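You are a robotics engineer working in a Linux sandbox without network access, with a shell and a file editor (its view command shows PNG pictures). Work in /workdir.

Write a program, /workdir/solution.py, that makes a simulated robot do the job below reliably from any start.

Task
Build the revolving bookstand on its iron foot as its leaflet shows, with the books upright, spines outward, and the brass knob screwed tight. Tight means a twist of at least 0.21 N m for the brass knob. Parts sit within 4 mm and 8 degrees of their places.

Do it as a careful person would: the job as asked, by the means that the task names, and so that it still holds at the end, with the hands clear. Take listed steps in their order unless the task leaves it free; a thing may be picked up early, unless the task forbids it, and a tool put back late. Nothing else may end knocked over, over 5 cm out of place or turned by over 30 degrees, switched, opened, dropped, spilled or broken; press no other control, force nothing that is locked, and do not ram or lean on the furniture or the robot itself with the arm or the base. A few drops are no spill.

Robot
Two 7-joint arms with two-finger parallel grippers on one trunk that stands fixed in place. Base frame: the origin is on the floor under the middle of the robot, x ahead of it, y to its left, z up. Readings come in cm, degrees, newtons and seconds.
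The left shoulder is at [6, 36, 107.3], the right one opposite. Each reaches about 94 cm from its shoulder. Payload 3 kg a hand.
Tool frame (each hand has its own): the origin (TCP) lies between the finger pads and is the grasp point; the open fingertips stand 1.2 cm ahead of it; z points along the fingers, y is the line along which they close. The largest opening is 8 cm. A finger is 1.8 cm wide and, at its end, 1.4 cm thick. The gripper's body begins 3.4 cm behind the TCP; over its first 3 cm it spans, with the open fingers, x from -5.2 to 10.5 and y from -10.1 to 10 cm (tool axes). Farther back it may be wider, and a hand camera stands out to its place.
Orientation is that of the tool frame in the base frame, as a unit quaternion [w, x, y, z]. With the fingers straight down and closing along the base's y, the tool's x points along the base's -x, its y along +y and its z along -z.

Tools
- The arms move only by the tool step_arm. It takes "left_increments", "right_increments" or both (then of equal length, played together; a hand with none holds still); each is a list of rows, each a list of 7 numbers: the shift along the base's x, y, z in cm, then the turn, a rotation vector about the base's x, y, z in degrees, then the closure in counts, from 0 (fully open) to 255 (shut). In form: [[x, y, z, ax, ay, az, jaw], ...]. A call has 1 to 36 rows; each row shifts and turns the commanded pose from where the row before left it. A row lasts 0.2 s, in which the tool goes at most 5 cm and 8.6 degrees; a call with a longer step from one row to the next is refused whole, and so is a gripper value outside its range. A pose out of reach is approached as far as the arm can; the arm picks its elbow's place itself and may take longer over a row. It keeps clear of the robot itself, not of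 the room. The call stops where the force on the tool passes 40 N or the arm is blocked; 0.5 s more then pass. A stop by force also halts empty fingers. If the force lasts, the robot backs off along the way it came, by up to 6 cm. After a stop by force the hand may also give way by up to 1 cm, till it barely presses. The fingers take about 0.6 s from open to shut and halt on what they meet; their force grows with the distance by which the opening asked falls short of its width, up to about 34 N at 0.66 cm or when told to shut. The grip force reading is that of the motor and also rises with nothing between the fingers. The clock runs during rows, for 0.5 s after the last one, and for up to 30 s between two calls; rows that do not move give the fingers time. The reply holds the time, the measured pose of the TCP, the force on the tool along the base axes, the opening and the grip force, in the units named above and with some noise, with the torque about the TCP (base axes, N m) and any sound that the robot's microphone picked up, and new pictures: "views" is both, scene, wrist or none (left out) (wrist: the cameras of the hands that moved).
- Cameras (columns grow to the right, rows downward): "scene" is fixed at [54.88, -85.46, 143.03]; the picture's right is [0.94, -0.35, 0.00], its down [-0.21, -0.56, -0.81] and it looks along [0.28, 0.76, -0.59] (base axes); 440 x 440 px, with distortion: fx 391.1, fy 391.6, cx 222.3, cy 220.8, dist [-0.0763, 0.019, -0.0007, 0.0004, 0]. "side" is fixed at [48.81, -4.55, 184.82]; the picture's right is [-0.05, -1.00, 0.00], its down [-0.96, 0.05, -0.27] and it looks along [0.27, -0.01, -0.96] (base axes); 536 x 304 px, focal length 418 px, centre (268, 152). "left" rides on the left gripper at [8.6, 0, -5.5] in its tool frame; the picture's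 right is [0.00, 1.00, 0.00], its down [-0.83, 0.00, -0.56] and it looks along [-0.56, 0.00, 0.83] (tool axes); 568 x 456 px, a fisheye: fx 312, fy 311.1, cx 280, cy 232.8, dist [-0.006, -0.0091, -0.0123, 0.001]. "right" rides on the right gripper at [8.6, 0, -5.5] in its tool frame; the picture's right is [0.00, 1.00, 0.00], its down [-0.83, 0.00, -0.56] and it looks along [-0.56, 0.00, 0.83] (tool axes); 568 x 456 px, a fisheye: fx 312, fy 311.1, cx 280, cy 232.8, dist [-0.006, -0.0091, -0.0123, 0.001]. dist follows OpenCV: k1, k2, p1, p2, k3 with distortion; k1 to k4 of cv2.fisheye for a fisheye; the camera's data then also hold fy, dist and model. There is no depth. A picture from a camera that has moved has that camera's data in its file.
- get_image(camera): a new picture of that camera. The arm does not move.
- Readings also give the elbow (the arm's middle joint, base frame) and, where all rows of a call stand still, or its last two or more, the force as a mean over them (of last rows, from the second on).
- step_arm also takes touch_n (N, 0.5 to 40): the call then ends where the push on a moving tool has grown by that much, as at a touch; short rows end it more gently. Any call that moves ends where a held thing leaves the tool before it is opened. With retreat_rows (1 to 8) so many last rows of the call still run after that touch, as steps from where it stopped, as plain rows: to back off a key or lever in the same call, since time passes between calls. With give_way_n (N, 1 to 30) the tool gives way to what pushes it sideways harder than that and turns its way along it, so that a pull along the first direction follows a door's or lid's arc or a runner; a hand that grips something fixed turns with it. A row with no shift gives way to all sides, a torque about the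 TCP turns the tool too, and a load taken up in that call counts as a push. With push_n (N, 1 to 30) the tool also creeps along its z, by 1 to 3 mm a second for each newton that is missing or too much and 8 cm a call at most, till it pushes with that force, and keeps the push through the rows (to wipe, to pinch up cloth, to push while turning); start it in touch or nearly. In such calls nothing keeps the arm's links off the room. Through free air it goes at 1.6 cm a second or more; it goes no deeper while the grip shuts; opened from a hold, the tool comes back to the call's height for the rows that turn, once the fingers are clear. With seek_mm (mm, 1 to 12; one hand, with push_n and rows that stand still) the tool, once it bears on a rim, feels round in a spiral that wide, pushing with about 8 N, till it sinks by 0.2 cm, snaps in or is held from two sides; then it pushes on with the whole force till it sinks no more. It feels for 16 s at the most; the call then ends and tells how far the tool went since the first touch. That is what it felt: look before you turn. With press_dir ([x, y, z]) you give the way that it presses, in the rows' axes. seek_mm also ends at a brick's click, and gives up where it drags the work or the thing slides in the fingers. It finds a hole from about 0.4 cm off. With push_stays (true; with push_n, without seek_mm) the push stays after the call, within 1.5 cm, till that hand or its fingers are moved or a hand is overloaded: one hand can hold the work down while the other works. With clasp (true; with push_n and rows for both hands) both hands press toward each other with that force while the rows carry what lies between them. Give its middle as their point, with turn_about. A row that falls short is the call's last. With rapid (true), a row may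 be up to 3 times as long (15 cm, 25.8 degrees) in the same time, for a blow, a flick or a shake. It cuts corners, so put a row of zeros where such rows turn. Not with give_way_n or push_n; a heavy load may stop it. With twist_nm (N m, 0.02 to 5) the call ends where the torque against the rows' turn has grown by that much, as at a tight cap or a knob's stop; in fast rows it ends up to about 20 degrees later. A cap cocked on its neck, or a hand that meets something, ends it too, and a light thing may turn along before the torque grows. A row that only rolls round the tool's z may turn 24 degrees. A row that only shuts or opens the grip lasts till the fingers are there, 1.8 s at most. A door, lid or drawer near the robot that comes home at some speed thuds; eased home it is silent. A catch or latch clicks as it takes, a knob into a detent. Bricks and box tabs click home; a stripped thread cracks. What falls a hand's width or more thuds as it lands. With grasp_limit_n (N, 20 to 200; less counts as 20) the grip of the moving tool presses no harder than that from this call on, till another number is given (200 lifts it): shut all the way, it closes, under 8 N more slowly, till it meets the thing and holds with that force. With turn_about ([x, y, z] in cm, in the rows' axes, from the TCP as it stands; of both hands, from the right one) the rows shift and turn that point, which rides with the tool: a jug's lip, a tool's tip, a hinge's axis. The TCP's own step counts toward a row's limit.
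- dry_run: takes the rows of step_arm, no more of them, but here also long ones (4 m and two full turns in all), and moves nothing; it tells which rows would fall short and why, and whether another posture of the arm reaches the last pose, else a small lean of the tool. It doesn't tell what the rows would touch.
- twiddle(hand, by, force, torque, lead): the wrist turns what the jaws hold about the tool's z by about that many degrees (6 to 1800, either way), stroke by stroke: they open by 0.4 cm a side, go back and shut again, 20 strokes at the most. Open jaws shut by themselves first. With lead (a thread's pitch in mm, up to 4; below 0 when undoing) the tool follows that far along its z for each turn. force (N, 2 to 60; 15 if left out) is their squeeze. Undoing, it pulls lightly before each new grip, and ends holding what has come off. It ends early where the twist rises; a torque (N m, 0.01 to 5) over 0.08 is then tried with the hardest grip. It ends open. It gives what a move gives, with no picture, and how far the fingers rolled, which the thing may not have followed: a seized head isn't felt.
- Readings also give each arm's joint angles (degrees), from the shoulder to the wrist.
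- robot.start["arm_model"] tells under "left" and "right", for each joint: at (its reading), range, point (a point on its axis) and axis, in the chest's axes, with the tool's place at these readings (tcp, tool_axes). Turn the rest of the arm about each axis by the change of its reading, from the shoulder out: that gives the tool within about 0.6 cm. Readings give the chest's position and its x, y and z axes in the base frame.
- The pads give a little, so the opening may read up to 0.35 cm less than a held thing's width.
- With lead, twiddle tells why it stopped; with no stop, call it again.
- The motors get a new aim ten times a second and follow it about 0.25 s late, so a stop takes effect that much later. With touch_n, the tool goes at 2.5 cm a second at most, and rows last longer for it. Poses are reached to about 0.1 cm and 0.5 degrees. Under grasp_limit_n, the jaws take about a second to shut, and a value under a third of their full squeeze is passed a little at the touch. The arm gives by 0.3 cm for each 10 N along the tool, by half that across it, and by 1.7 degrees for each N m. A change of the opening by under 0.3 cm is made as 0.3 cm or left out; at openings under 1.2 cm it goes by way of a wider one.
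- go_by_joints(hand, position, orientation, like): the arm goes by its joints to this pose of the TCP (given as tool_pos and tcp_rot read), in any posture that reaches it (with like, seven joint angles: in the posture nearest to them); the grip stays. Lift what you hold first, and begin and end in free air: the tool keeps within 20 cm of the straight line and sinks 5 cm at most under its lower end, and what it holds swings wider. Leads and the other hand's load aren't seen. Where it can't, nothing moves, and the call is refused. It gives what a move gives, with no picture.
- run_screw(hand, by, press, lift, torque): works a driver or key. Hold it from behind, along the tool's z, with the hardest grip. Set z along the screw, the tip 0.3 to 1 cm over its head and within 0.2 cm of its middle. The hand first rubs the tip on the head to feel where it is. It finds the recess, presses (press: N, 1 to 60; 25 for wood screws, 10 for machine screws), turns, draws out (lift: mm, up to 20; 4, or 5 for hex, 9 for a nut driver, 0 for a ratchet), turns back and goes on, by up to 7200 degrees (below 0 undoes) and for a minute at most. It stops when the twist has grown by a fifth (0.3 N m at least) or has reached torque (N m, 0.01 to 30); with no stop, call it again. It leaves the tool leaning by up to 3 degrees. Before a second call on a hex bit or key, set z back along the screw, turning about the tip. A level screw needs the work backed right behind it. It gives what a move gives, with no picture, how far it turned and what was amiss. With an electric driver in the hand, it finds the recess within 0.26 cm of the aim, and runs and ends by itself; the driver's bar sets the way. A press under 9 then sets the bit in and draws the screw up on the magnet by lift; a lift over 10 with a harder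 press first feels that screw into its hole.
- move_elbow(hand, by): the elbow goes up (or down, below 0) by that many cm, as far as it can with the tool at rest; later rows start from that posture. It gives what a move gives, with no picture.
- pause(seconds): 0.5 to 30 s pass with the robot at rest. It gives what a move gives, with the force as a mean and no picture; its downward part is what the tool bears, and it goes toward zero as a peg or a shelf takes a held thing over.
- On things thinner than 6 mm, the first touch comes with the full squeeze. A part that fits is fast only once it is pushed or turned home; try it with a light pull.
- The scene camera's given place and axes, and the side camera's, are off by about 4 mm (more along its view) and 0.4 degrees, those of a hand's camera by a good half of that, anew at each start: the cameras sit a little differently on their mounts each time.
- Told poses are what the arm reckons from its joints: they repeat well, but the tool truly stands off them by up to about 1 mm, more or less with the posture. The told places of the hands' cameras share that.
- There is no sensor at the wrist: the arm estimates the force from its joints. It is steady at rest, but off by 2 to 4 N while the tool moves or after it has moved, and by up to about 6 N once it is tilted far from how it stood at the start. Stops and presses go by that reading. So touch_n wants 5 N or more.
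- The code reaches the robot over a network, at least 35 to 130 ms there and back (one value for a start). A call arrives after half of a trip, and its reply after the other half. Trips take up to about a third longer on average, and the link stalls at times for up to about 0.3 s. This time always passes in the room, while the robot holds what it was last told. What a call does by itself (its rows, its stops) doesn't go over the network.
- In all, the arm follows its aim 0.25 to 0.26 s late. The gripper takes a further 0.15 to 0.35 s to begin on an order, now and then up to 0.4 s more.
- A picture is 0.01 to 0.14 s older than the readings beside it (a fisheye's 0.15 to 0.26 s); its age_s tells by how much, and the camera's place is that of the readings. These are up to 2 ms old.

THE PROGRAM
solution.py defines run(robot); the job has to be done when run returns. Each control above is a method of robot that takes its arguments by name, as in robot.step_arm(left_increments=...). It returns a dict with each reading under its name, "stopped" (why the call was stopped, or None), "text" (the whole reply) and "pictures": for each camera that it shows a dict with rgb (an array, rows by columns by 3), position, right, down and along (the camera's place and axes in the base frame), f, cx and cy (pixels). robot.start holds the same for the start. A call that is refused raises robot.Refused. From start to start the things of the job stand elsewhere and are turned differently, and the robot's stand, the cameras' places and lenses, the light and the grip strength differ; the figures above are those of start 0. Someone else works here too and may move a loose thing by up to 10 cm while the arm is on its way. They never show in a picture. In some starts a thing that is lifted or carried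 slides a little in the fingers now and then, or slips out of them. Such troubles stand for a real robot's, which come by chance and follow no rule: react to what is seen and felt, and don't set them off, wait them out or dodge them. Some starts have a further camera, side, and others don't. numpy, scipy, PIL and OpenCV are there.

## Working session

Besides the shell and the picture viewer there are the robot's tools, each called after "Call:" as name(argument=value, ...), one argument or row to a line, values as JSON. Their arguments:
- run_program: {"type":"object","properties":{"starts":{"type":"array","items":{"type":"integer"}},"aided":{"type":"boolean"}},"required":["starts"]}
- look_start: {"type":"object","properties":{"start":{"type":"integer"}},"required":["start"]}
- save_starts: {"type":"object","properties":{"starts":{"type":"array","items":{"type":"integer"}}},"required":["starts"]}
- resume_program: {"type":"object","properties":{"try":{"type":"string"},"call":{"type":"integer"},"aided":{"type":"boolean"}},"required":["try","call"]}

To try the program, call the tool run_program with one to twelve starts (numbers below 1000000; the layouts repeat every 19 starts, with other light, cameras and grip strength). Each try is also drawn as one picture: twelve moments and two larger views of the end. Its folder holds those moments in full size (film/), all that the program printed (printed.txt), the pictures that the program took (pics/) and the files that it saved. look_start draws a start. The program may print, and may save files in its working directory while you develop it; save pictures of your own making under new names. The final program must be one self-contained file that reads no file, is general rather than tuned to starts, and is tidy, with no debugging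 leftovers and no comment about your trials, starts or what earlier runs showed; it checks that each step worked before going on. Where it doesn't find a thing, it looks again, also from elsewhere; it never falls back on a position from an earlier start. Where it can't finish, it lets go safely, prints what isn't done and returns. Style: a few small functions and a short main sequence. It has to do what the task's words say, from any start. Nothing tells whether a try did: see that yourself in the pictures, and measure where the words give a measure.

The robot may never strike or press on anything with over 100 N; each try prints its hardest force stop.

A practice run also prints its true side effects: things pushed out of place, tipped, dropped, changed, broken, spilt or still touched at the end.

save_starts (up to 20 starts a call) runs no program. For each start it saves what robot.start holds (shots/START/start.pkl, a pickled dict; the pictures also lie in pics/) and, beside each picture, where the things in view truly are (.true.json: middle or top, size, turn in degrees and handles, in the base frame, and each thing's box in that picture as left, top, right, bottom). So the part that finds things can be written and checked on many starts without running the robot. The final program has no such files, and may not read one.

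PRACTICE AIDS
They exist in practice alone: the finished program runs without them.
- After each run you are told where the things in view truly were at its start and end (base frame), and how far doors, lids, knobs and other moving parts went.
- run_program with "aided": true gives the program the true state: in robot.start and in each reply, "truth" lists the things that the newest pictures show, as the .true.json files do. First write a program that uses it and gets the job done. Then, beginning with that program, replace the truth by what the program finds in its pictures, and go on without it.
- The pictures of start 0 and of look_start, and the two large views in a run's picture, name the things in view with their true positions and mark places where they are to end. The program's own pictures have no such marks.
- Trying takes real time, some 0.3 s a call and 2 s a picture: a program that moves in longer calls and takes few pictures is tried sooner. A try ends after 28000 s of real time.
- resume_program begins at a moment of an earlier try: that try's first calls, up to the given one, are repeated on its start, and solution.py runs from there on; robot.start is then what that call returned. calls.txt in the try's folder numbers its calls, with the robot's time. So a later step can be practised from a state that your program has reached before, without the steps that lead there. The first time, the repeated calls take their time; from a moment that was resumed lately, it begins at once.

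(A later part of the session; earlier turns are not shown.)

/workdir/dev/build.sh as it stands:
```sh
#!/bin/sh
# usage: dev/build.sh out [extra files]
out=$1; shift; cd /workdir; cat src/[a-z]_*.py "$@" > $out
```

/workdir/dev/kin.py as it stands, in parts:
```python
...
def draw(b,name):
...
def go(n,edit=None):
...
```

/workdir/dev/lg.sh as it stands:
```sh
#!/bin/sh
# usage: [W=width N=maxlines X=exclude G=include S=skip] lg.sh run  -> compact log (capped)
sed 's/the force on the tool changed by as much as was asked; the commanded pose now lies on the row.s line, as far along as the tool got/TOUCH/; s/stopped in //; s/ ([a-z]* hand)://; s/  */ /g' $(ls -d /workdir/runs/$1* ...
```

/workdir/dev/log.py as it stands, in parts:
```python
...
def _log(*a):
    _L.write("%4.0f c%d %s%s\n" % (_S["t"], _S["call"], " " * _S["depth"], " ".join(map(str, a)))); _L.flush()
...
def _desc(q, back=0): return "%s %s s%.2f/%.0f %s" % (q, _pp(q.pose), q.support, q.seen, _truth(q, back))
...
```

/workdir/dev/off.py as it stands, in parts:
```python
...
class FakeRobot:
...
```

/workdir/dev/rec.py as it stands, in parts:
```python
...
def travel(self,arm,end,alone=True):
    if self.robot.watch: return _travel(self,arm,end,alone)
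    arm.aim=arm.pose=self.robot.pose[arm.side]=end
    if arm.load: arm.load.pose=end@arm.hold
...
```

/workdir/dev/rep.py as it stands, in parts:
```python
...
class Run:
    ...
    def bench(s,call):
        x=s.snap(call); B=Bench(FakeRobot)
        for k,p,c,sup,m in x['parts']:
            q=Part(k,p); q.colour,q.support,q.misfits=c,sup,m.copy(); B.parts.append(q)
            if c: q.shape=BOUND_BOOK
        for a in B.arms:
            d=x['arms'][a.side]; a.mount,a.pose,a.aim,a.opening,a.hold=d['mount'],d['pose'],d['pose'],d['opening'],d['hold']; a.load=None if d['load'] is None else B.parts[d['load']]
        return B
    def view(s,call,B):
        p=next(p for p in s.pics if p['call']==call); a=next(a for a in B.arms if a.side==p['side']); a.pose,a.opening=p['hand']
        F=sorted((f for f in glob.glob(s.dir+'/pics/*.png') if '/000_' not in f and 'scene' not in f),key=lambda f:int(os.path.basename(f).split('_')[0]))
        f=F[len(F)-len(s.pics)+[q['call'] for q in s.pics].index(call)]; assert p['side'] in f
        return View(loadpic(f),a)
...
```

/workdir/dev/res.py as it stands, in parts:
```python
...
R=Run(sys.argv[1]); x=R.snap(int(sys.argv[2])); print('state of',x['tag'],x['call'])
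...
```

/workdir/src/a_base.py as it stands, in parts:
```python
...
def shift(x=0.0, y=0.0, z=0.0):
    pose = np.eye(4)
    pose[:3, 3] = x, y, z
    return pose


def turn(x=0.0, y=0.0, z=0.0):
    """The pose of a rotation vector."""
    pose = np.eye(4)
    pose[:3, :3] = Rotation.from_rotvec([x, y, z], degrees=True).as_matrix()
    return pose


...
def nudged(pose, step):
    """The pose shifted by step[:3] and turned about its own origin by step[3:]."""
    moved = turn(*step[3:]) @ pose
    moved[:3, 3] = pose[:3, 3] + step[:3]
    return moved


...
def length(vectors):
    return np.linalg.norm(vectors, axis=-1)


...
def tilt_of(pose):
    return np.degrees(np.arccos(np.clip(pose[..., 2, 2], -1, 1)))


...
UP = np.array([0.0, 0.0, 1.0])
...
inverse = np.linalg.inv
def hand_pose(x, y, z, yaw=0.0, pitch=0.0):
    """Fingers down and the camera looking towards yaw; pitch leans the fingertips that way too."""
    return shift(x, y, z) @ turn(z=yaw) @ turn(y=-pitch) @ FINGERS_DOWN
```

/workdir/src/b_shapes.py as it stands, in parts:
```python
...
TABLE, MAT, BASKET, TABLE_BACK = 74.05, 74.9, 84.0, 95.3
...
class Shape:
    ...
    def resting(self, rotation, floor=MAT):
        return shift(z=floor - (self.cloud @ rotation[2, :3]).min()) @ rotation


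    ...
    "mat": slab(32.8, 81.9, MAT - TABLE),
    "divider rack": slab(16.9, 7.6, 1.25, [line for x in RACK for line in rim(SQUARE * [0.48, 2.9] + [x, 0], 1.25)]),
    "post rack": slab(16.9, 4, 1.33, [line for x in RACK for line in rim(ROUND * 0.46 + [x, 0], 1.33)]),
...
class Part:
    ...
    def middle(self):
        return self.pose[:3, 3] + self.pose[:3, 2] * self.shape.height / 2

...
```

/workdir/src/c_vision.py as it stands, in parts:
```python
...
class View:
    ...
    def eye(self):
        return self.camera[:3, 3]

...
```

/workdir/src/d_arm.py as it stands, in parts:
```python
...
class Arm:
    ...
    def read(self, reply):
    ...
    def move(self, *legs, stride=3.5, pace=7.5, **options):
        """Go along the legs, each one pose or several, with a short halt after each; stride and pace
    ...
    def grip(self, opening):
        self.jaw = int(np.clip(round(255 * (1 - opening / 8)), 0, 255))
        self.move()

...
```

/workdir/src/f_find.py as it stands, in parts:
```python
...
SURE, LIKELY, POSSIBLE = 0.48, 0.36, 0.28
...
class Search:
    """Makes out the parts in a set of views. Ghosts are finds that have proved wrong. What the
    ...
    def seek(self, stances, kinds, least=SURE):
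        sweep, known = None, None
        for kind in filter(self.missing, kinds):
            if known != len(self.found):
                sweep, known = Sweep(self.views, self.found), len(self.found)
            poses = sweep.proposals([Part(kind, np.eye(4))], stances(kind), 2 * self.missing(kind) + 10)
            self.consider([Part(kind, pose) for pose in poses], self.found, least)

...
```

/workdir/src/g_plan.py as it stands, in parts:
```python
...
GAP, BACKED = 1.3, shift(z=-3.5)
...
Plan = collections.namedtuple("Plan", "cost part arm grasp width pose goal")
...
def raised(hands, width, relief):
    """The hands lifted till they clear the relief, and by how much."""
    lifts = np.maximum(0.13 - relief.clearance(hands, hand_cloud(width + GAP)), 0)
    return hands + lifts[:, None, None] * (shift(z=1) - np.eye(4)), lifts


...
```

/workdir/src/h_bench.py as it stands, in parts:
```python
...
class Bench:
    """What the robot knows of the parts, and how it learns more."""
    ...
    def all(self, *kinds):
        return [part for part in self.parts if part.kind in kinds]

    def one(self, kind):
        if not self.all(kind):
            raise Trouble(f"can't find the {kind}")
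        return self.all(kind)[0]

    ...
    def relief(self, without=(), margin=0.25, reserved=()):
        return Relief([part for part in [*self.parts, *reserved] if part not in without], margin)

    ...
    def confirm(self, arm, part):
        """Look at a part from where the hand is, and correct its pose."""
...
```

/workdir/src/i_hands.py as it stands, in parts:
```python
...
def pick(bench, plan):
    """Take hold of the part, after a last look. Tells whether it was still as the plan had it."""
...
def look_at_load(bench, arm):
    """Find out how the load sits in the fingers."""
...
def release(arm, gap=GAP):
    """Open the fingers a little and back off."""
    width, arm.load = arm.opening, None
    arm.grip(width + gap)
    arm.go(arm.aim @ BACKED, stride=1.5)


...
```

View /workdir/v/a.png

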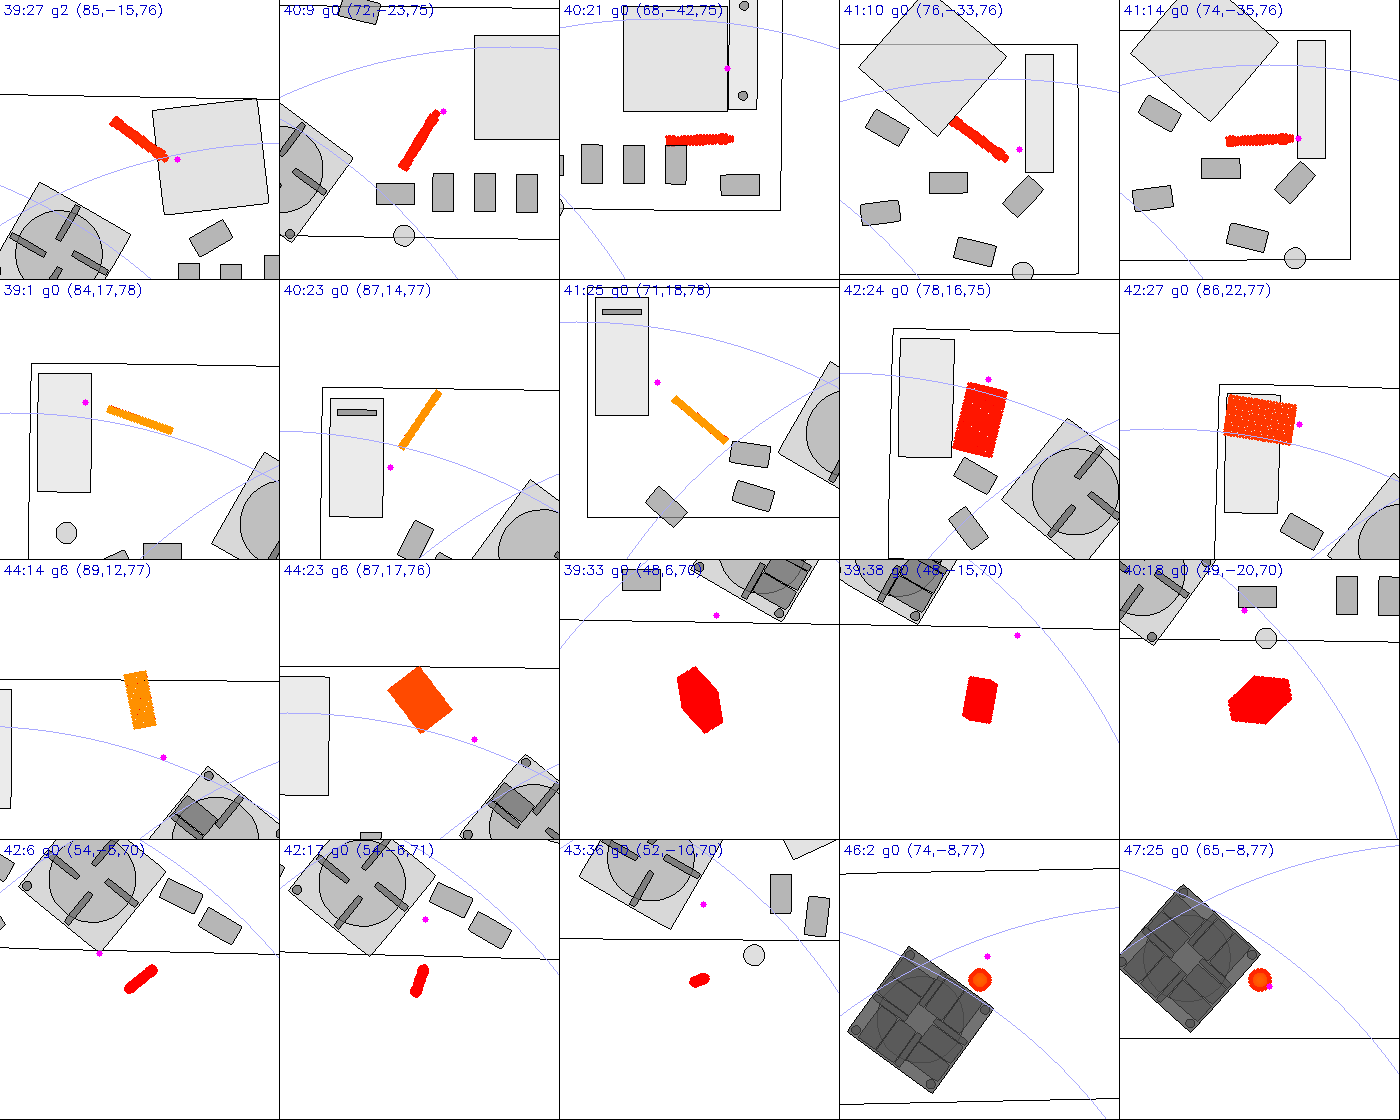

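```bash
cd /workdir && N=12 G="follow" sh dev/lg.sh 050_start79 2>/dev/null || true; grep follow keep/050_start77/log.txt | head -9 | cut -c1-150; cat dev/res.py; ls runs | tail -12 | tr '\n' ' '
```

```text
 49 c28 follow right yellow book ASIDE cost 1.6 [61.50 0.49 74.90 y-111.6 t0.0] -> [78.00 -20.25 74.90 y-120.0 t0.0]
 93 c43 follow right foot ASIDE cost 2.0 [82.88 -1.69 74.91 y1.1 t0.0] -> [69.00 -3.00 74.90 y150.0 t0.0]
 122 c59 follow right blue book ASIDE cost 2.2 [65.98 11.22 74.90 y-98.3 t0.0] -> [71.75 -18.75 74.90 y-30.0 t0.0]
 148 c74 follow left shelf PLACE cost -8.2 [80.95 14.99 74.88 y2.1 t0.0] -> [69.00 -2.86 76.90 y60.0 t0.0]
 208 c103 follow left divider PLACE cost -15.3 [82.02 29.49 75.10 y89.3 t0.0] -> [67.73 -7.45 77.30 y60.4 t0.0]
 246 c126 follow left divider PLACE cost -13.4 [77.73 29.48 75.10 y89.5 t0.0] -> [64.55 -1.68 77.29 y-29.6 t0.0]
 277 c148 follow left divider PLACE cost -13.2 [73.45 29.50 75.10 y90.1 t0.0] -> [73.44 -4.20 77.29 y150.5 t0.0]
 333 c192 follow left divider ASIDE cost 4.1 [86.32 29.48 75.10 y89.8 t0.0] -> [84.25 19.50 74.90 y30.0 t0.0]
 359 c207 follow left divider PLACE cost -7.2 [84.30 19.45 74.90 y29.3 t0.0] -> [70.01 1.54 77.28 y-117.7 t0.1]
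 386 c226 follow right post PLACE cost -19.8 [82.16 -41.93 75.40 y86.4 t0.0] -> [66.23 5.93 77.37 y-117.8 t0.1]
 429 c250 follow right post PLACE cost -16.2 [77.86 -41.92 75.40 y87.3 t0.0] -> [60.13 -5.50 77.38 y151.8 t0.1]
 459 c272 follow right post PLACE cost -15.1 [86.46 -41.90 75.40 y89.8 t0.0] -> [77.91 -0.08 77.37 y106.8 t0.1]
 148 c66 follow right green book ASIDE cost 1.8 [65.53 -6.82 74.91 y-89.5 t0.0] -> [71.25 -21.25 74.90 y-60.0 t0.0]
 180 c82 follow left yellow book ASIDE cost 1.9 [67.18 4.11 74.90 y33.3 t0.0] -> [64.75 14.25 74.90 y90.0 t0.0]
 214 c99 follow right knob ASIDE cost 3.9 [67.45 -12.80 74.90 y1.7 t0.0] -> [77.25 -37.00 74.90 y15.0 t0.0]
 246 c116 follow right foot ASIDE cost 2.0 [80.86 -5.00 74.91 y0.2 t0.0] -> [69.00 -3.00 74.90 y-90.0 t0.0]
 275 c133 follow left shelf PLACE cost -6.2 [82.93 13.75 74.88 y1.1 t0.1] -> [68.96 -2.93 76.90 y60.0 t0.0]
 320 c159 follow left divider PLACE cost -15.2 [84.23 28.20 75.10 y88.8 t0.0] -> [67.83 -7.31 77.30 y60.0 t0.0]
 350 c181 follow left divider PLACE cost -13.3 [79.94 28.27 75.10 y88.8 t0.0] -> [64.51 -1.55 77.29 y-30.2 t0.0]
 381 c203 follow left divider PLACE cost -12.8 [75.66 28.34 75.10 y89.1 t0.0] -> [73.42 -4.21 77.29 y149.7 t0.0]
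 415 c226 follow left divider ASIDE cost 4.6 [88.52 28.15 75.10 y89.0 t0.0] -> [82.25 18.25 74.90 y30.0 t0.0]
"""python3 res.py RUN call [addon.py] -> builds solution.py that restores the bench state of that moment"""
import sys,base64,subprocess
from rep import *
R=Run(sys.argv[1]); x=R.snap(int(sys.argv[2])); print('state of',x['tag'],x['call'])
st=dict(parts=[(k,p.tolist(),c,float(s),m.tolist()) for k,p,c,s,m in x['parts']],arms={s:dict(mount=d['mount'].tolist(),hold=None if d['hold'] is None else d['hold'].tolist(),load=d['load']) for s,d in x['arms'].items()})
model=json.loads(json.dumps(FakeRobot.start['arm_model'],default=lambda o:o.tolist()))
open('/tmp/_res.py','w').write('''
_ARM_MODEL = %r
_STATE = %r
_init0 = Bench.__init__
def _restore(B, robot):
    _init0(B, robot); B.surveyed = True
    for k, p, c, s, m in _STATE["parts"]:
        q = Part(k, np.array(p)); q.colour, q.support, q.misfits = c, s, np.array(m); B.parts.append(q)
        if c: q.shape = BOUND_BOOK
    for a in B.arms:
        d = _STATE["arms"][a.side]; a.mount = np.array(d["mount"]); a.jaw = int(np.clip(round(255 * (1 - a.opening / 8)), 0, 255))
        if d["load"] is not None:
            a.load, a.hold, a.jaw = B.parts[d["load"]], np.array(d["hold"]), 255; a.source = a.load.pose; a.load.pose = a.pose @ a.hold; _S["hold0"] = a.hold
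    if "_fix" in globals(): _fix(B)
Bench.__init__ = _restore
'''%(model,st))
subprocess.run(['/workdir/dev/build.sh','solution.py','dev/log.py','/tmp/_res.py',*['dev/'+a for a in sys.argv[3:]]])
048_start77 049_start77 050_start77 050_start78 050_start79 050_start80 051_start78 051_start80 051_start81 051_start82 051_start83 051_start84 
```

```bash
cd /workdir/dev && cat > x5.py <<'E'
def TR(kind, near):
    c = [x for x in _S["truth"] if kind in x["name"]]
    x = min(c, key=lambda x: length(np.subtract(x["centre"], near)))
    return "%s y%s t%s" % (x["centre"], x["yaw"], x["tilt"])
def refind(B, arm, q):
    hand = hand_pose(*q.middle() + 9 * UP); B.travel(arm, raised(hand[None], 8, B.relief(margin=1))[0][0])
    v = [arm.view()]; B.parts.remove(q); S = Search(v); S.found = B.parts
    S.seek(lying, [q.kind], POSSIBLE); q = B.parts[-1]; _log("found", _desc(q)); return q
def lay(B, arm, spot, rot):
    q = arm.load; pose = q.shape.resting(rot, MAT + .15); pose[:2, 3] = spot
    B.travel(arm, shift(z=1) @ pose @ inverse(arm.hold)); arm.move(pose @ inverse(arm.hold), stride=.5); release(arm, 8)
def dev_run(robot):
    B = Bench(robot); L, R = B.arms
    d = max(B.all("divider"), key=lambda q: q.pose[0, 3])
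    give = turn(x=-6.5 if d.pose[0, 1] < 0 else 6.5)
    g = min((hand_pose(0, 0, 9.4, y) for y in (0, 180)), key=lambda g: (d.pose @ g)[1, 0] * -1)
    L.grip(4); B.travel(L, d.pose @ give @ g @ BACKED); B.confirm(L, d)
    L.go(d.pose @ give @ g @ BACKED, d.pose @ give @ g, touch_n=8); _S["verbose"] = 1
    L.grip(0); d.pose = d.pose @ give; L.load, L.hold = d, inverse(L.pose) @ d.pose; _S["hold0"] = L.hold
    _log("shut", _desc(d), TR("divider", d.middle()))
    L.go(nudged(L.aim, np.r_[1.7 * d.pose[:3, 2], 0, 0, 0]), stride=1); _S["verbose"] = 0
    look_at_load(B, L); _log("lifted", _desc(d), TR("divider", d.middle()))
    rack = B.one("divider rack"); _log(_desc(rack)); B.confirm(L, rack)
    s = 1 if d.pose[0, 1] < 0 else -1
    lay(B, L, (84, 14), turn(z=90 * s) @ turn(x=-25 * s))
    L.grip(8); d.pose = shift(79, 14, 75) @ turn(x=90); d = refind(B, L, d)
    L.grip(.6); m = d.middle(); B.travel(L, hand_pose(m[0], m[1], MAT + .78 + 1.22 + 1)); _S["verbose"] = 1
    for i, press in enumerate((0, .1, .2, .3)):
        L.move(hand_pose(*L.aim[:2, 3], MAT + .78 + 1.22 - press), stride=.4)
        L.move(shift(y=4 * (-1) ** i) @ L.aim, stride=.6); _log("drag", press, TR("divider", m))
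    L.move(nudged(L.aim, np.r_[0, 4, 0, 0, 0, 30]), stride=.6, pace=4); _log("twist", TR("divider", m)); _S["verbose"] = 0
    L.move(shift(z=4) @ L.aim); mat = B.one("mat"); _log(_desc(mat)); B.confirm(L, mat)
    p = min(B.all("post"), key=lambda q: q.pose[0, 3])
    pick(B, Plan(0, p, R, inverse(p.pose) @ hand_pose(*p.pose[:3, 3] + 9 * UP), 1.2, None, None)); R.go(shift(z=2) @ R.aim)
    lay(B, R, (79, -25), turn(x=-25))
    _log("post", TR("post", (79, -20, 75)))
E
python3 res.py 050_start77 226 x5.py; python3 - <<'E'
from rep import *
import kin
B=Run('050_start77').bench(226); kin.draw(B,'x')
E
```

```text
state of check 226
```

View /workdir/v/kx.png

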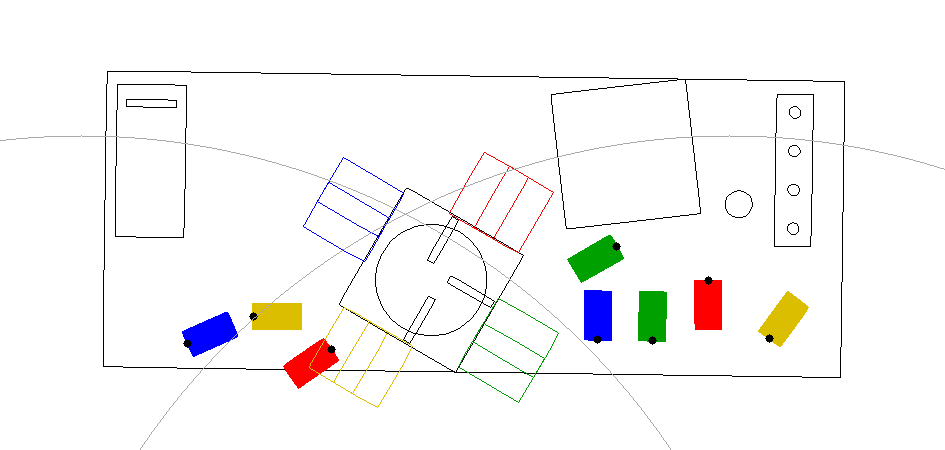

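```bash
cd /workdir/dev && python3 - <<'E'
s=open('x5.py').read()
s=s.replace("lay(B, L, (84, 14),","lay(B, L, (80, 14),").replace("shift(79, 14, 75) @ turn(x=90)","shift(75, 14, 72)")
s=s[:s.index('    p = min(B.all("post")')]
open('x5.py','w').write(s)
E
python3 res.py 050_start77 226 x5.py
```

```text
state of check 226
```

Call:
resume_program(
  try="050_start77",
  call=225,
  aided=true,
)

```text
start 77: the program ran to its end; ended at 468 s after 32 calls; force stops 2, the hardest at 68 N; side effects: none; picture: runs/052_start77/film.png
truly, at the start (base frame, cm): iron foot middle [80.8, -5.0, 77.4], turned 101.0 degrees; turning shelf middle [82.9, 13.8, 81.6], turned -89.0 degrees; divider panel middle [75.6, 28.4, 79.8], turned -91.0 degrees; divider panel middle [79.9, 28.3, 79.8], turned -91.0 degrees; divider panel middle [84.2, 28.3, 79.8], turned -91.0 degrees; divider panel middle [88.5, 28.2, 79.8], turned -91.0 degrees; corner post middle [74.6, -43.1, 80.1], turned -91.0 degrees; corner post middle [78.9, -43.2, 80.1], turned -91.0 degrees; corner post middle [83.2, -43.2, 80.1], turned -91.0 degrees; corner post middle [87.5, -43.3, 80.1], turned -91.0 degrees; red miniature book middle [59.6, 10.4, 78.7], turned 35.0 degrees; red miniature book middle [66.1, -33.7, 78.7], turned 90.0 degrees; blue miniature book middle [64.9, -21.5, 78.7], turned -91.0 degrees; blue miniature book middle [62.8, 21.6, 78.7], turned -156.0 degrees; yellow miniature book middle [67.1, 4.1, 78.7], turned 124.0 degrees; yellow miniature book middle [64.5, -42.1, 78.7], turned -126.0 degrees
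truly, at the end (base frame, cm): iron foot middle [68.9, -2.9, 77.4], turned 12.0 degrees; turning shelf middle [68.9, -2.9, 83.6], turned -30.0 degrees; divider panel middle [73.2, -4.2, 82.0], turned -30.0 degrees; divider panel middle [64.5, -1.6, 82.0], turned 150.0 degrees; divider panel middle [67.6, -7.3, 82.0], turned -120.0 degrees; divider panel middle [75.2, 13.9, 75.3], turned -89.0 degrees; corner post middle [74.6, -43.1, 80.1], turned -91.0 degrees; corner post middle [78.9, -43.2, 80.1], turned -91.0 degrees; corner post middle [83.2, -43.2, 80.1], turned -91.0 degrees; corner post middle [87.5, -43.3, 80.1], turned -91.0 degrees; red miniature book middle [59.6, 10.4, 78.7], turned 35.0 degrees; red miniature book middle [66.1, -33.7, 78.7], turned 90.0 degrees; blue miniature book middle [64.9, -21.5, 78.7], turned -91.0 degrees; blue miniature book middle [61.7, 26.5, 78.7], turned -139.0 degrees; yellow miniature book middle [63.8, 16.7, 76.4], turned 179.0 degrees; yellow miniature book middle [64.5, -42.1, 78.7], turned -126.0 degrees
```

```bash
cd /workdir && X=zzz N=40 sh dev/lg.sh 052
```

```text
 423 c4 -> confirm divider [88.59 28.19 75.10 y89.2 t0.0] s0.78/37 T[ 0.09 -0.01 0.03]
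 427 c6 * l 2 [87.55, 28.22, 84.41] F [0.6, -0.2, -0.3] o 0.73
 427 c6 shut divider [88.59 28.19 75.10 y89.2 t6.5] s0.78/37 T[ 0.05 0. -0.1 ] [88.0, 28.2, 79.9] y-91.0 t6
 428 c7 * l 3 [87.34, 28.21, 86.1] F [1.0, 0.6, -0.5] o 0.73
 428 c8 -> look_at_load s0.85/25 dhold [-0.03 0.02 0. 0.38 0.13 0.81]
 428 c8 lifted divider [88.39 28.15 76.79 y88.4 t6.1] s0.85/25 T[ 0.09 -0.05 -0.01] [87.8, 28.2, 81.5] y-91.0 t6
 428 c8 divider rack [82.13 28.25 74.90 y-0.9 t0.0] s0.72/0 
 428 c9 -> confirm divider rack [82.12 28.27 74.90 y-0.9 t0.0] s0.74/114 
 444 c18 found divider [70.61 13.95 75.29 y90.6 t90.0] s0.76/37 T[ 0.14 0.1 -0.01]
 453 c22 * l 4 [75.4, 13.9, 77.4] F [-0.2, -0.2, 6.9] o 0.53
 456 c23 * l 8 [75.4, 17.79, 77.38] F [0.9, -1.5, 7.3] o 0.53
 456 c23 drag 0 [75.2, 13.9, 75.3] y-89.0 t90
 457 c24 * l 3 [75.42, 17.8, 77.39] F [-0.9, 0.6, 17.9] o 0.53
 458 c25 * l 8 row 3 the force on the tool passed its limit at 40 N (the readings are from after the stop) [75.4, 17.56, 77.28] F [-0.1, 0.7, 4.4] o 0
 458 c25 drag 0.1 [75.2, 13.9, 75.3] y-89.0 t90
 459 c26 * l 3 [75.6, 17.69, 77.45] F [-0.8, 2.3, 11.3] o 0.53
 461 c27 * l 8 [75.63, 21.51, 77.47] F [0.5, -0.3, 10.7] o 0.53
 461 c27 drag 0.2 [75.2, 13.9, 75.3] y-89.0 t90
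 462 c28 * l 4 [75.6, 21.44, 77.37] F [-1.8, -1.2, 23.2] o 0.53
 464 c29 * l 8 [75.61, 17.5, 77.36] F [-1.8, 0.6, 21.6] o 0.53
 464 c29 drag 0.3 [75.2, 13.9, 75.3] y-89.0 t90
 467 c30 * l 9 row 9 the force on the tool passed its limit at 68 N (the readings are from after the stop) [75.47, 21.18, 76.19] F [-1.7, -0.8, 0.3] o
 467 c30 twist [75.2, 13.9, 75.3] y-89.0 t90
 468 c31 mat [75.09 -7.64 74.04 y-0.8 t0.0] s0.76/0 
 468 c32 -> confirm mat [75.14 -7.60 74.04 y-0.8 t0.0] s0.92/24 
 468 c32 END cpu 4 pics 5
```

```bash
cd /workdir/dev && cp -rl ../runs/052_start77 ../keep/ && tail -3 ../runs/052_start77/calls.txt | cut -c1-100 && python3 - <<'E'
s=open('x5.py').read()
open('x5lib.py','w').write(s[:s.index('def dev_run')])
open('x6.py','w').write('''
def dev_run(robot):
    B = Bench(robot); L, R = B.arms
    m = np.array([75.2, 13.9, 75.3])
    L.go(hand_pose(75.2, 13.9, 90), hand_pose(75.2, 13.9, 90, -170), hand_pose(75.2, 13.9, 78, -170)); _S["verbose"] = 1
    for i, press in enumerate((0, .1, .2, .3)):
        L.move(hand_pose(*L.aim[:2, 3], MAT + .78 + 1.22 - press, -170), stride=.4)
        L.move(shift(y=4 * (-1) ** i) @ hand_pose(*L.aim[:2, 3], MAT + .78 + 1.22 - press, -170), stride=.6); _log("drag", press, TR("divider", m))
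    L.move(nudged(hand_pose(*L.aim[:2, 3], MAT + .78 + 1.22 - .2, -170), np.r_[4, 0, 0, 0, 0, 30]), stride=.6, pace=4); _log("twist", TR("divider", m))
    m = np.array([63.8, 16.7, 76.4]); _S["verbose"] = 0
    L.go(shift(z=6) @ L.aim, hand_pose(63.8, 16.7, 84, -170), hand_pose(63.8, 16.7, 80, -170), touch_n=8); _S["verbose"] = 1
    for i, press in enumerate((0, .1, .2, .3)):
        L.move(hand_pose(*L.aim[:2, 3], MAT + 3 + 1.22 - press, -170), stride=.4)
        L.move(shift(x=2) @ hand_pose(*L.aim[:2, 3], MAT + 3 + 1.22 - press, -170), stride=.6); _log("drag", press, TR("book", m))
    _S["verbose"] = 0; L.move(shift(z=6) @ L.aim); mat = B.one("mat"); _log(_desc(mat)); B.confirm(L, mat)
''')
E
python3 res.py 052_start77 32 x5lib.py x6.py
```

```text
255 466.8 s step_arm
256 468.0 s step_arm
257 468.0 s get_image
state of end 32
```

Call:
resume_program(
  try="052_start77",
  call=256,
  aided=true,
)

```text
start 77: the program crashed; ended at 502 s after 11 calls; force stops 2, the hardest at 68 N; side effects: case book yellow is still touched; picture: runs/053_start77/film.png
truly, at the start (base frame, cm): iron foot middle [80.8, -5.0, 77.4], turned 101.0 degrees; turning shelf middle [82.9, 13.8, 81.6], turned -89.0 degrees; divider panel middle [75.6, 28.4, 79.8], turned -91.0 degrees; divider panel middle [79.9, 28.3, 79.8], turned -91.0 degrees; divider panel middle [84.2, 28.3, 79.8], turned -91.0 degrees; divider panel middle [88.5, 28.2, 79.8], turned -91.0 degrees; corner post middle [74.6, -43.1, 80.1], turned -91.0 degrees; corner post middle [78.9, -43.2, 80.1], turned -91.0 degrees; corner post middle [83.2, -43.2, 80.1], turned -91.0 degrees; corner post middle [87.5, -43.3, 80.1], turned -91.0 degrees; red miniature book middle [59.6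, 10.4, 78.7], turned 35.0 degrees; red miniature book middle [66.1, -33.7, 78.7], turned 90.0 degrees; blue miniature book middle [64.9, -21.5, 78.7], turned -91.0 degrees; blue miniature book middle [62.8, 21.6, 78.7], turned -156.0 degrees; yellow miniature book middle [67.1, 4.1, 78.7], turned 124.0 degrees; yellow miniature book middle [64.5, -42.1, 78.7], turned -126.0 degrees
truly, at the end (base frame, cm): iron foot middle [68.9, -2.9, 77.4], turned 12.0 degrees; turning shelf middle [68.9, -2.9, 83.6], turned -30.0 degrees; divider panel middle [73.3, -4.2, 82.0], turned -30.0 degrees; divider panel middle [64.5, -1.6, 82.0], turned 150.0 degrees; divider panel middle [67.6, -7.3, 82.0], turned -120.0 degrees; divider panel middle [79.1, 14.0, 75.3], turned -60.0 degrees; corner post middle [74.6, -43.1, 80.1], turned -91.0 degrees; corner post middle [78.9, -43.2, 80.1], turned -91.0 degrees; corner post middle [83.2, -43.2, 80.1], turned -91.0 degrees; corner post middle [87.5, -43.3, 80.1], turned -91.0 degrees; red miniature book middle [59.6, 10.4, 78.7], turned 35.0 degrees; red miniature book middle [66.1, -33.7, 78.7], turned 90.0 degrees; blue miniature book middle [64.9, -21.5, 78.7], turned -91.0 degrees; blue miniature book middle [61.7, 26.5, 78.7], turned -139.0 degrees; yellow miniature book middle [63.9, 16.6, 76.4], turned 178.0 degrees; yellow miniature book middle [64.5, -42.1, 78.7], turned -126.0 degrees
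Traceback (most recent call last):
  File "solution.py", line 1801, in run
    try: (globals().get("dev_run") or _run)(_Robot(robot))
         ~~~~~~~~~~~~~~~~~~~~~~~~~~~~~~~~~~^^^^^^^^^^^^^^^
  File "solution.py", line 1844, in dev_run
    L.go(shift(z=6) @ L.aim, hand_pose(63.8, 16.7, 84, -170), hand_pose(63.8, 16.7, 80, -170), touch_n=8); _S["verbose"] = 1
    ~~~~^^^^^^^^^^^^^^^^^^^^^^^^^^^^^^^^^^^^^^^^^^^^^^^^^^^^^^^^^^^^^^^^^^^^^^^^^^^^^^^^^^^^^^^^^^^^^^^^^
  File "solution.py", line 632, in go
    raise Trouble(f"the {self.side} hand didn't get through ({self.stopped})")
<run_path>.Trouble: the left hand didn't get through (stopped in row 12 (left hand): the force on the tool changed by as much as was asked; the commanded pose now lies on the row's line, as far along as the tool got)
```

```bash
cd /workdir && X=zzz N=40 sh dev/lg.sh 053
```

```text
 477 c2 * l 4 [75.23, 13.94, 76.94] F [0.8, 1.1, 1.0] o 0.53
 479 c3 * l 8 [75.18, 17.92, 76.92] F [0.4, -1.8, 1.7] o 0.54
 479 c3 drag 0 [75.2, 17.9, 75.3] y-89.0 t90
 480 c4 * l 2 [75.18, 17.92, 76.92] F [0.3, -1.8, 1.5] o 0.54
 482 c5 * l 8 [75.25, 14.06, 76.92] F [-1.2, 2.4, 5.4] o 0.53
 482 c5 drag 0.1 [75.3, 14.0, 75.3] y-89.0 t90
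 483 c6 * l 2 [75.34, 14.03, 76.93] F [-0.8, 1.2, 7.5] o 0.51
 485 c7 * l 8 [75.38, 17.83, 76.93] F [-0.5, -0.1, 11.0] o 0.49
 485 c7 drag 0.2 [75.4, 17.8, 75.3] y-89.0 t90
 486 c8 * l 2 [75.38, 17.83, 76.93] F [-3.6, 1.1, 16.5] o 0.49
 488 c9 * l 8 [75.59, 14.13, 76.93] F [-2.7, 6.1, 22.7] o 0.54
 488 c9 drag 0.3 [75.6, 14.1, 75.3] y-89.0 t90
 490 c10 * l 9 [79.42, 13.78, 76.95] F [-10.4, 0.9, 26.7] o 0.49
 490 c10 twist [79.3, 13.8, 75.3] y-61.0 t90
 502 c11 * l 12 row 12 TOUCH [63.64, 16.82, 79.14] F [-0.7, 0.1, 1.5] o 0.53
 502 c11 Traceback (most recent call last):
 File "solution.py", line 1801, in run
 try: (globals().get("dev_run") or _run)(_Robot(robot))
 ~~~~~~~~~~~~~~~~~~~~~~~~~~~~~~~~~~^^^^^^^^^^^^^^^
 File "solution.py", line 1844, in dev_run
 L.go(shift(z=6) @ L.aim, hand_pose(63.8, 16.7, 84, -170), hand_pose(63.8, 16.7, 80, -170), touch_n=8); _S["verbose"] = 1
 ~~~~^^^^^^^^^^^^^^^^^^^^^^^^^^^^^^^^^^^^^^^^^^^^^^^^^^^^^^^^^^^^^^^^^^^^^^^^^^^^^^^^^^^^^^^^^^^^^^^^^
 File "solution.py", line 632, in go
 raise Trouble(f"the {self.side} hand didn't get through ({self.stopped})")
<run_path>.Trouble: the left hand didn't get through (row 12 TOUCH)
 502 c11 END cpu 0 pics 0
```

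```bash
cd /workdir
grep -n "CELL\|GRID" src/c_vision.py | head -8; sed -n '/^def fit/,/^def refit/p' src/c_vision.py | head -20; sed -n '/^def refit/,/^class/p' src/c_vision.py; grep -n "^RESTING\|^LOOSE\|^LEANING\|^SEATED" -A1 src/c_vision.py
```

```text
84:        spots = np.insert(GRID[40:140:5, 80:340:5], 2, MAT, axis=2).reshape(-1, 3)
201:CORNER, CELL, CELLS = np.array([50.0, -60.0]), 0.25, (200, 420)
202:GRID = CORNER + CELL * np.stack(np.indices(CELLS), -1)
206:    index = np.round((points[..., :2] - CORNER) / CELL).astype(int)
207:    return tuple(np.clip(index[..., k], 0, CELLS[k] - 1) for k in (0, 1))
220:        spots = np.insert(GRID[::4, ::4], 2, MAT + 4, axis=2)
222:        self.cover = cv2.resize(cv2.blur(np.float32(np.maximum(cover, 3)), (7, 7)), CELLS[::-1])
243:            drop = self.eyes[:, 2] - index * CELL
def fit(parts, views, scene=(), play=RESTING, frame=None, reaches=(5, 4, 3, 2, 2), calibrate=False):
    """Move the parts till their edges lie on those in the views, and rate how many of them do.

    With calibrate the cameras' mounts are fitted too."""
    arms = list({view.arm.side: view.arm for view in views}.values()) if calibrate else []
    starts = [part.pose for part in parts] + [np.eye(4)] * len(arms)
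    stiffness = linalg.block_diag(*[stiffness_of(play, part.pose, frame) for part in parts],
                                  *[stiffness_of(MOUNT_PLAY, arm.mount, None) for arm in arms])
    for step, reach in enumerate(reaches):
        if step in (0, len(reaches) - 2):
            seen = visible_edges(parts, views, scene)
        now = [part.pose for part in parts] + [arm.mount for arm in arms]
        matrix, pull = stiffness.copy(), stiffness @ np.concatenate(list(map(step_between, now, starts)))
        found, total = np.zeros((2, len(parts), 3, 3))
        for index, view, points, tangents, weights in seen:
            pose = parts[index].pose
            points = carry_points(pose, points)
            normals, offsets, size, clear = view.find_edges(points, tangents @ pose[:3, :3].T, reach)
            slopes, slots = np.c_[normals, np.radians(np.cross(points - pose[:3, 3], normals))], 6 * index + np.arange(6)
            if calibrate:
def refit(part, guesses, views, scene, play=RESTING, frame=None, bias=0.03):
    """Fit the part from each of the guessed poses; a later guess wins only if it is better by the bias."""
    trials = [part.twin(pose) for pose in guesses]
    for trial in trials:
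        fit([trial], views, [other for other in scene if other is not part], play, frame)
    best = max(trials, key=lambda trial: trial.support + bias * (trial is trials[0]))
    part.pose, part.support, part.seen = best.pose, best.support, best.seen


def visible_edges(parts, views, scene):
    """For each part and view, the edges to be seen, in the part's own frame."""
    seen = []
    for (index, part), view in itertools.product(enumerate(parts), views):
        points, tangents, weights = part.shape.outline(part.pose, view.eye)
        shown = view.shows(points, dict.fromkeys([*parts, *scene]))
        shown[shown] = view.unexplained(view.project(points[shown]))
        if shown.any():
            back = inverse(part.pose)
            seen.append((index, view, carry_points(back, points[shown]), tangents[shown] @ back[:3, :3].T, weights[shown]))
    return seen


CORNER, CELL, CELLS = np.array([50.0, -60.0]), 0.25, (200, 420)
GRID = CORNER + CELL * np.stack(np.indices(CELLS), -1)


def cells_of(points):
    index = np.round((points[..., :2] - CORNER) / CELL).astype(int)
    return tuple(np.clip(index[..., k], 0, CELLS[k] - 1) for k in (0, 1))


class Sweep:
120:RESTING = (1, 1, 0.003, 0.02, 0.02, 10)
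121:LOOSE = (1, 1, 1, 10, 10, 10)
122:SEATED = (0.3, 0.3, 0.003, 0.02, 0.02, 0.3)
123:LEANING = (0.01, 0.01, 0.003, 0.2, 0.2, 0.1)
124-MOUNT_PLAY = (0.1, 0.1, 0.2, 0.15, 0.15, 0.15)
```

```bash
cd /workdir/dev && python3 - <<'E'
from rep import *
R=Run('051_start82'); m=FakeRobot.start['arm_model']['left']; print(m.keys())
def fk(J):
    T=np.eye(4); P=[]
    for a,p,ax,j in zip(m['at'],m['point'],m['axis'],J):
        P.append((T[:3,:3]@p+T[:3,3]+[0,0,107.3],T[:3,:3]@ax)); T=T@shift(*p)@turn(*np.array(ax)*(j-a))@shift(*-np.array(p))
    H=np.eye(4); H[:3,3]=T[:3,:3]@m['tcp']+T[:3,3]+[0,0,107.3]; H[:3,:3]=T[:3,:3]@np.array(m['tool_axes']).T
    return P,H
for J in ([26.1, 64.4, -23.5, 73.5, -58.7, 28.1, -81.5],[34.4, 67.0, -35.4, 75.7, -42.8, 22.4, -88.0]):
    P,H=fk(J); print('elbow',P[3][0],'wrist',*P[5],'fore',P[4][1],'tcp',H[:3,3],H[:3,2],180-tilt_of(H))
B=R.bench(367)
print([(str(q),q.middle().round(1).tolist()) for q in B.parts if q.middle()[1]>5 and q.kind=='book'])
E
```

```text
dict_keys(['at', 'range', 'point', 'axis', 'slides', 'tcp', 'tool_axes'])
elbow [ 35.98  24.97 114.13] wrist [69.53 23.84 93.74] [0.66 0.1  0.74] fore [-0.74 -0.06  0.67] tcp [85.87 27.24 78.66] [ 0.6   0.52 -0.61] 52.74245066099168
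elbow [ 34.87  22.02 113.46] wrist [68.9  23.41 93.88] [0.6  0.19 0.77] fore [-0.76 -0.16  0.63] tcp [86.04 26.78 79.71] [ 0.61  0.52 -0.6 ] 52.94188460695341
[('blue book', [67.5, 31.1, 78.7]), ('green book', [65.2, 24.1, 78.7]), ('yellow book', [60.5, 17.1, 78.7])]
```

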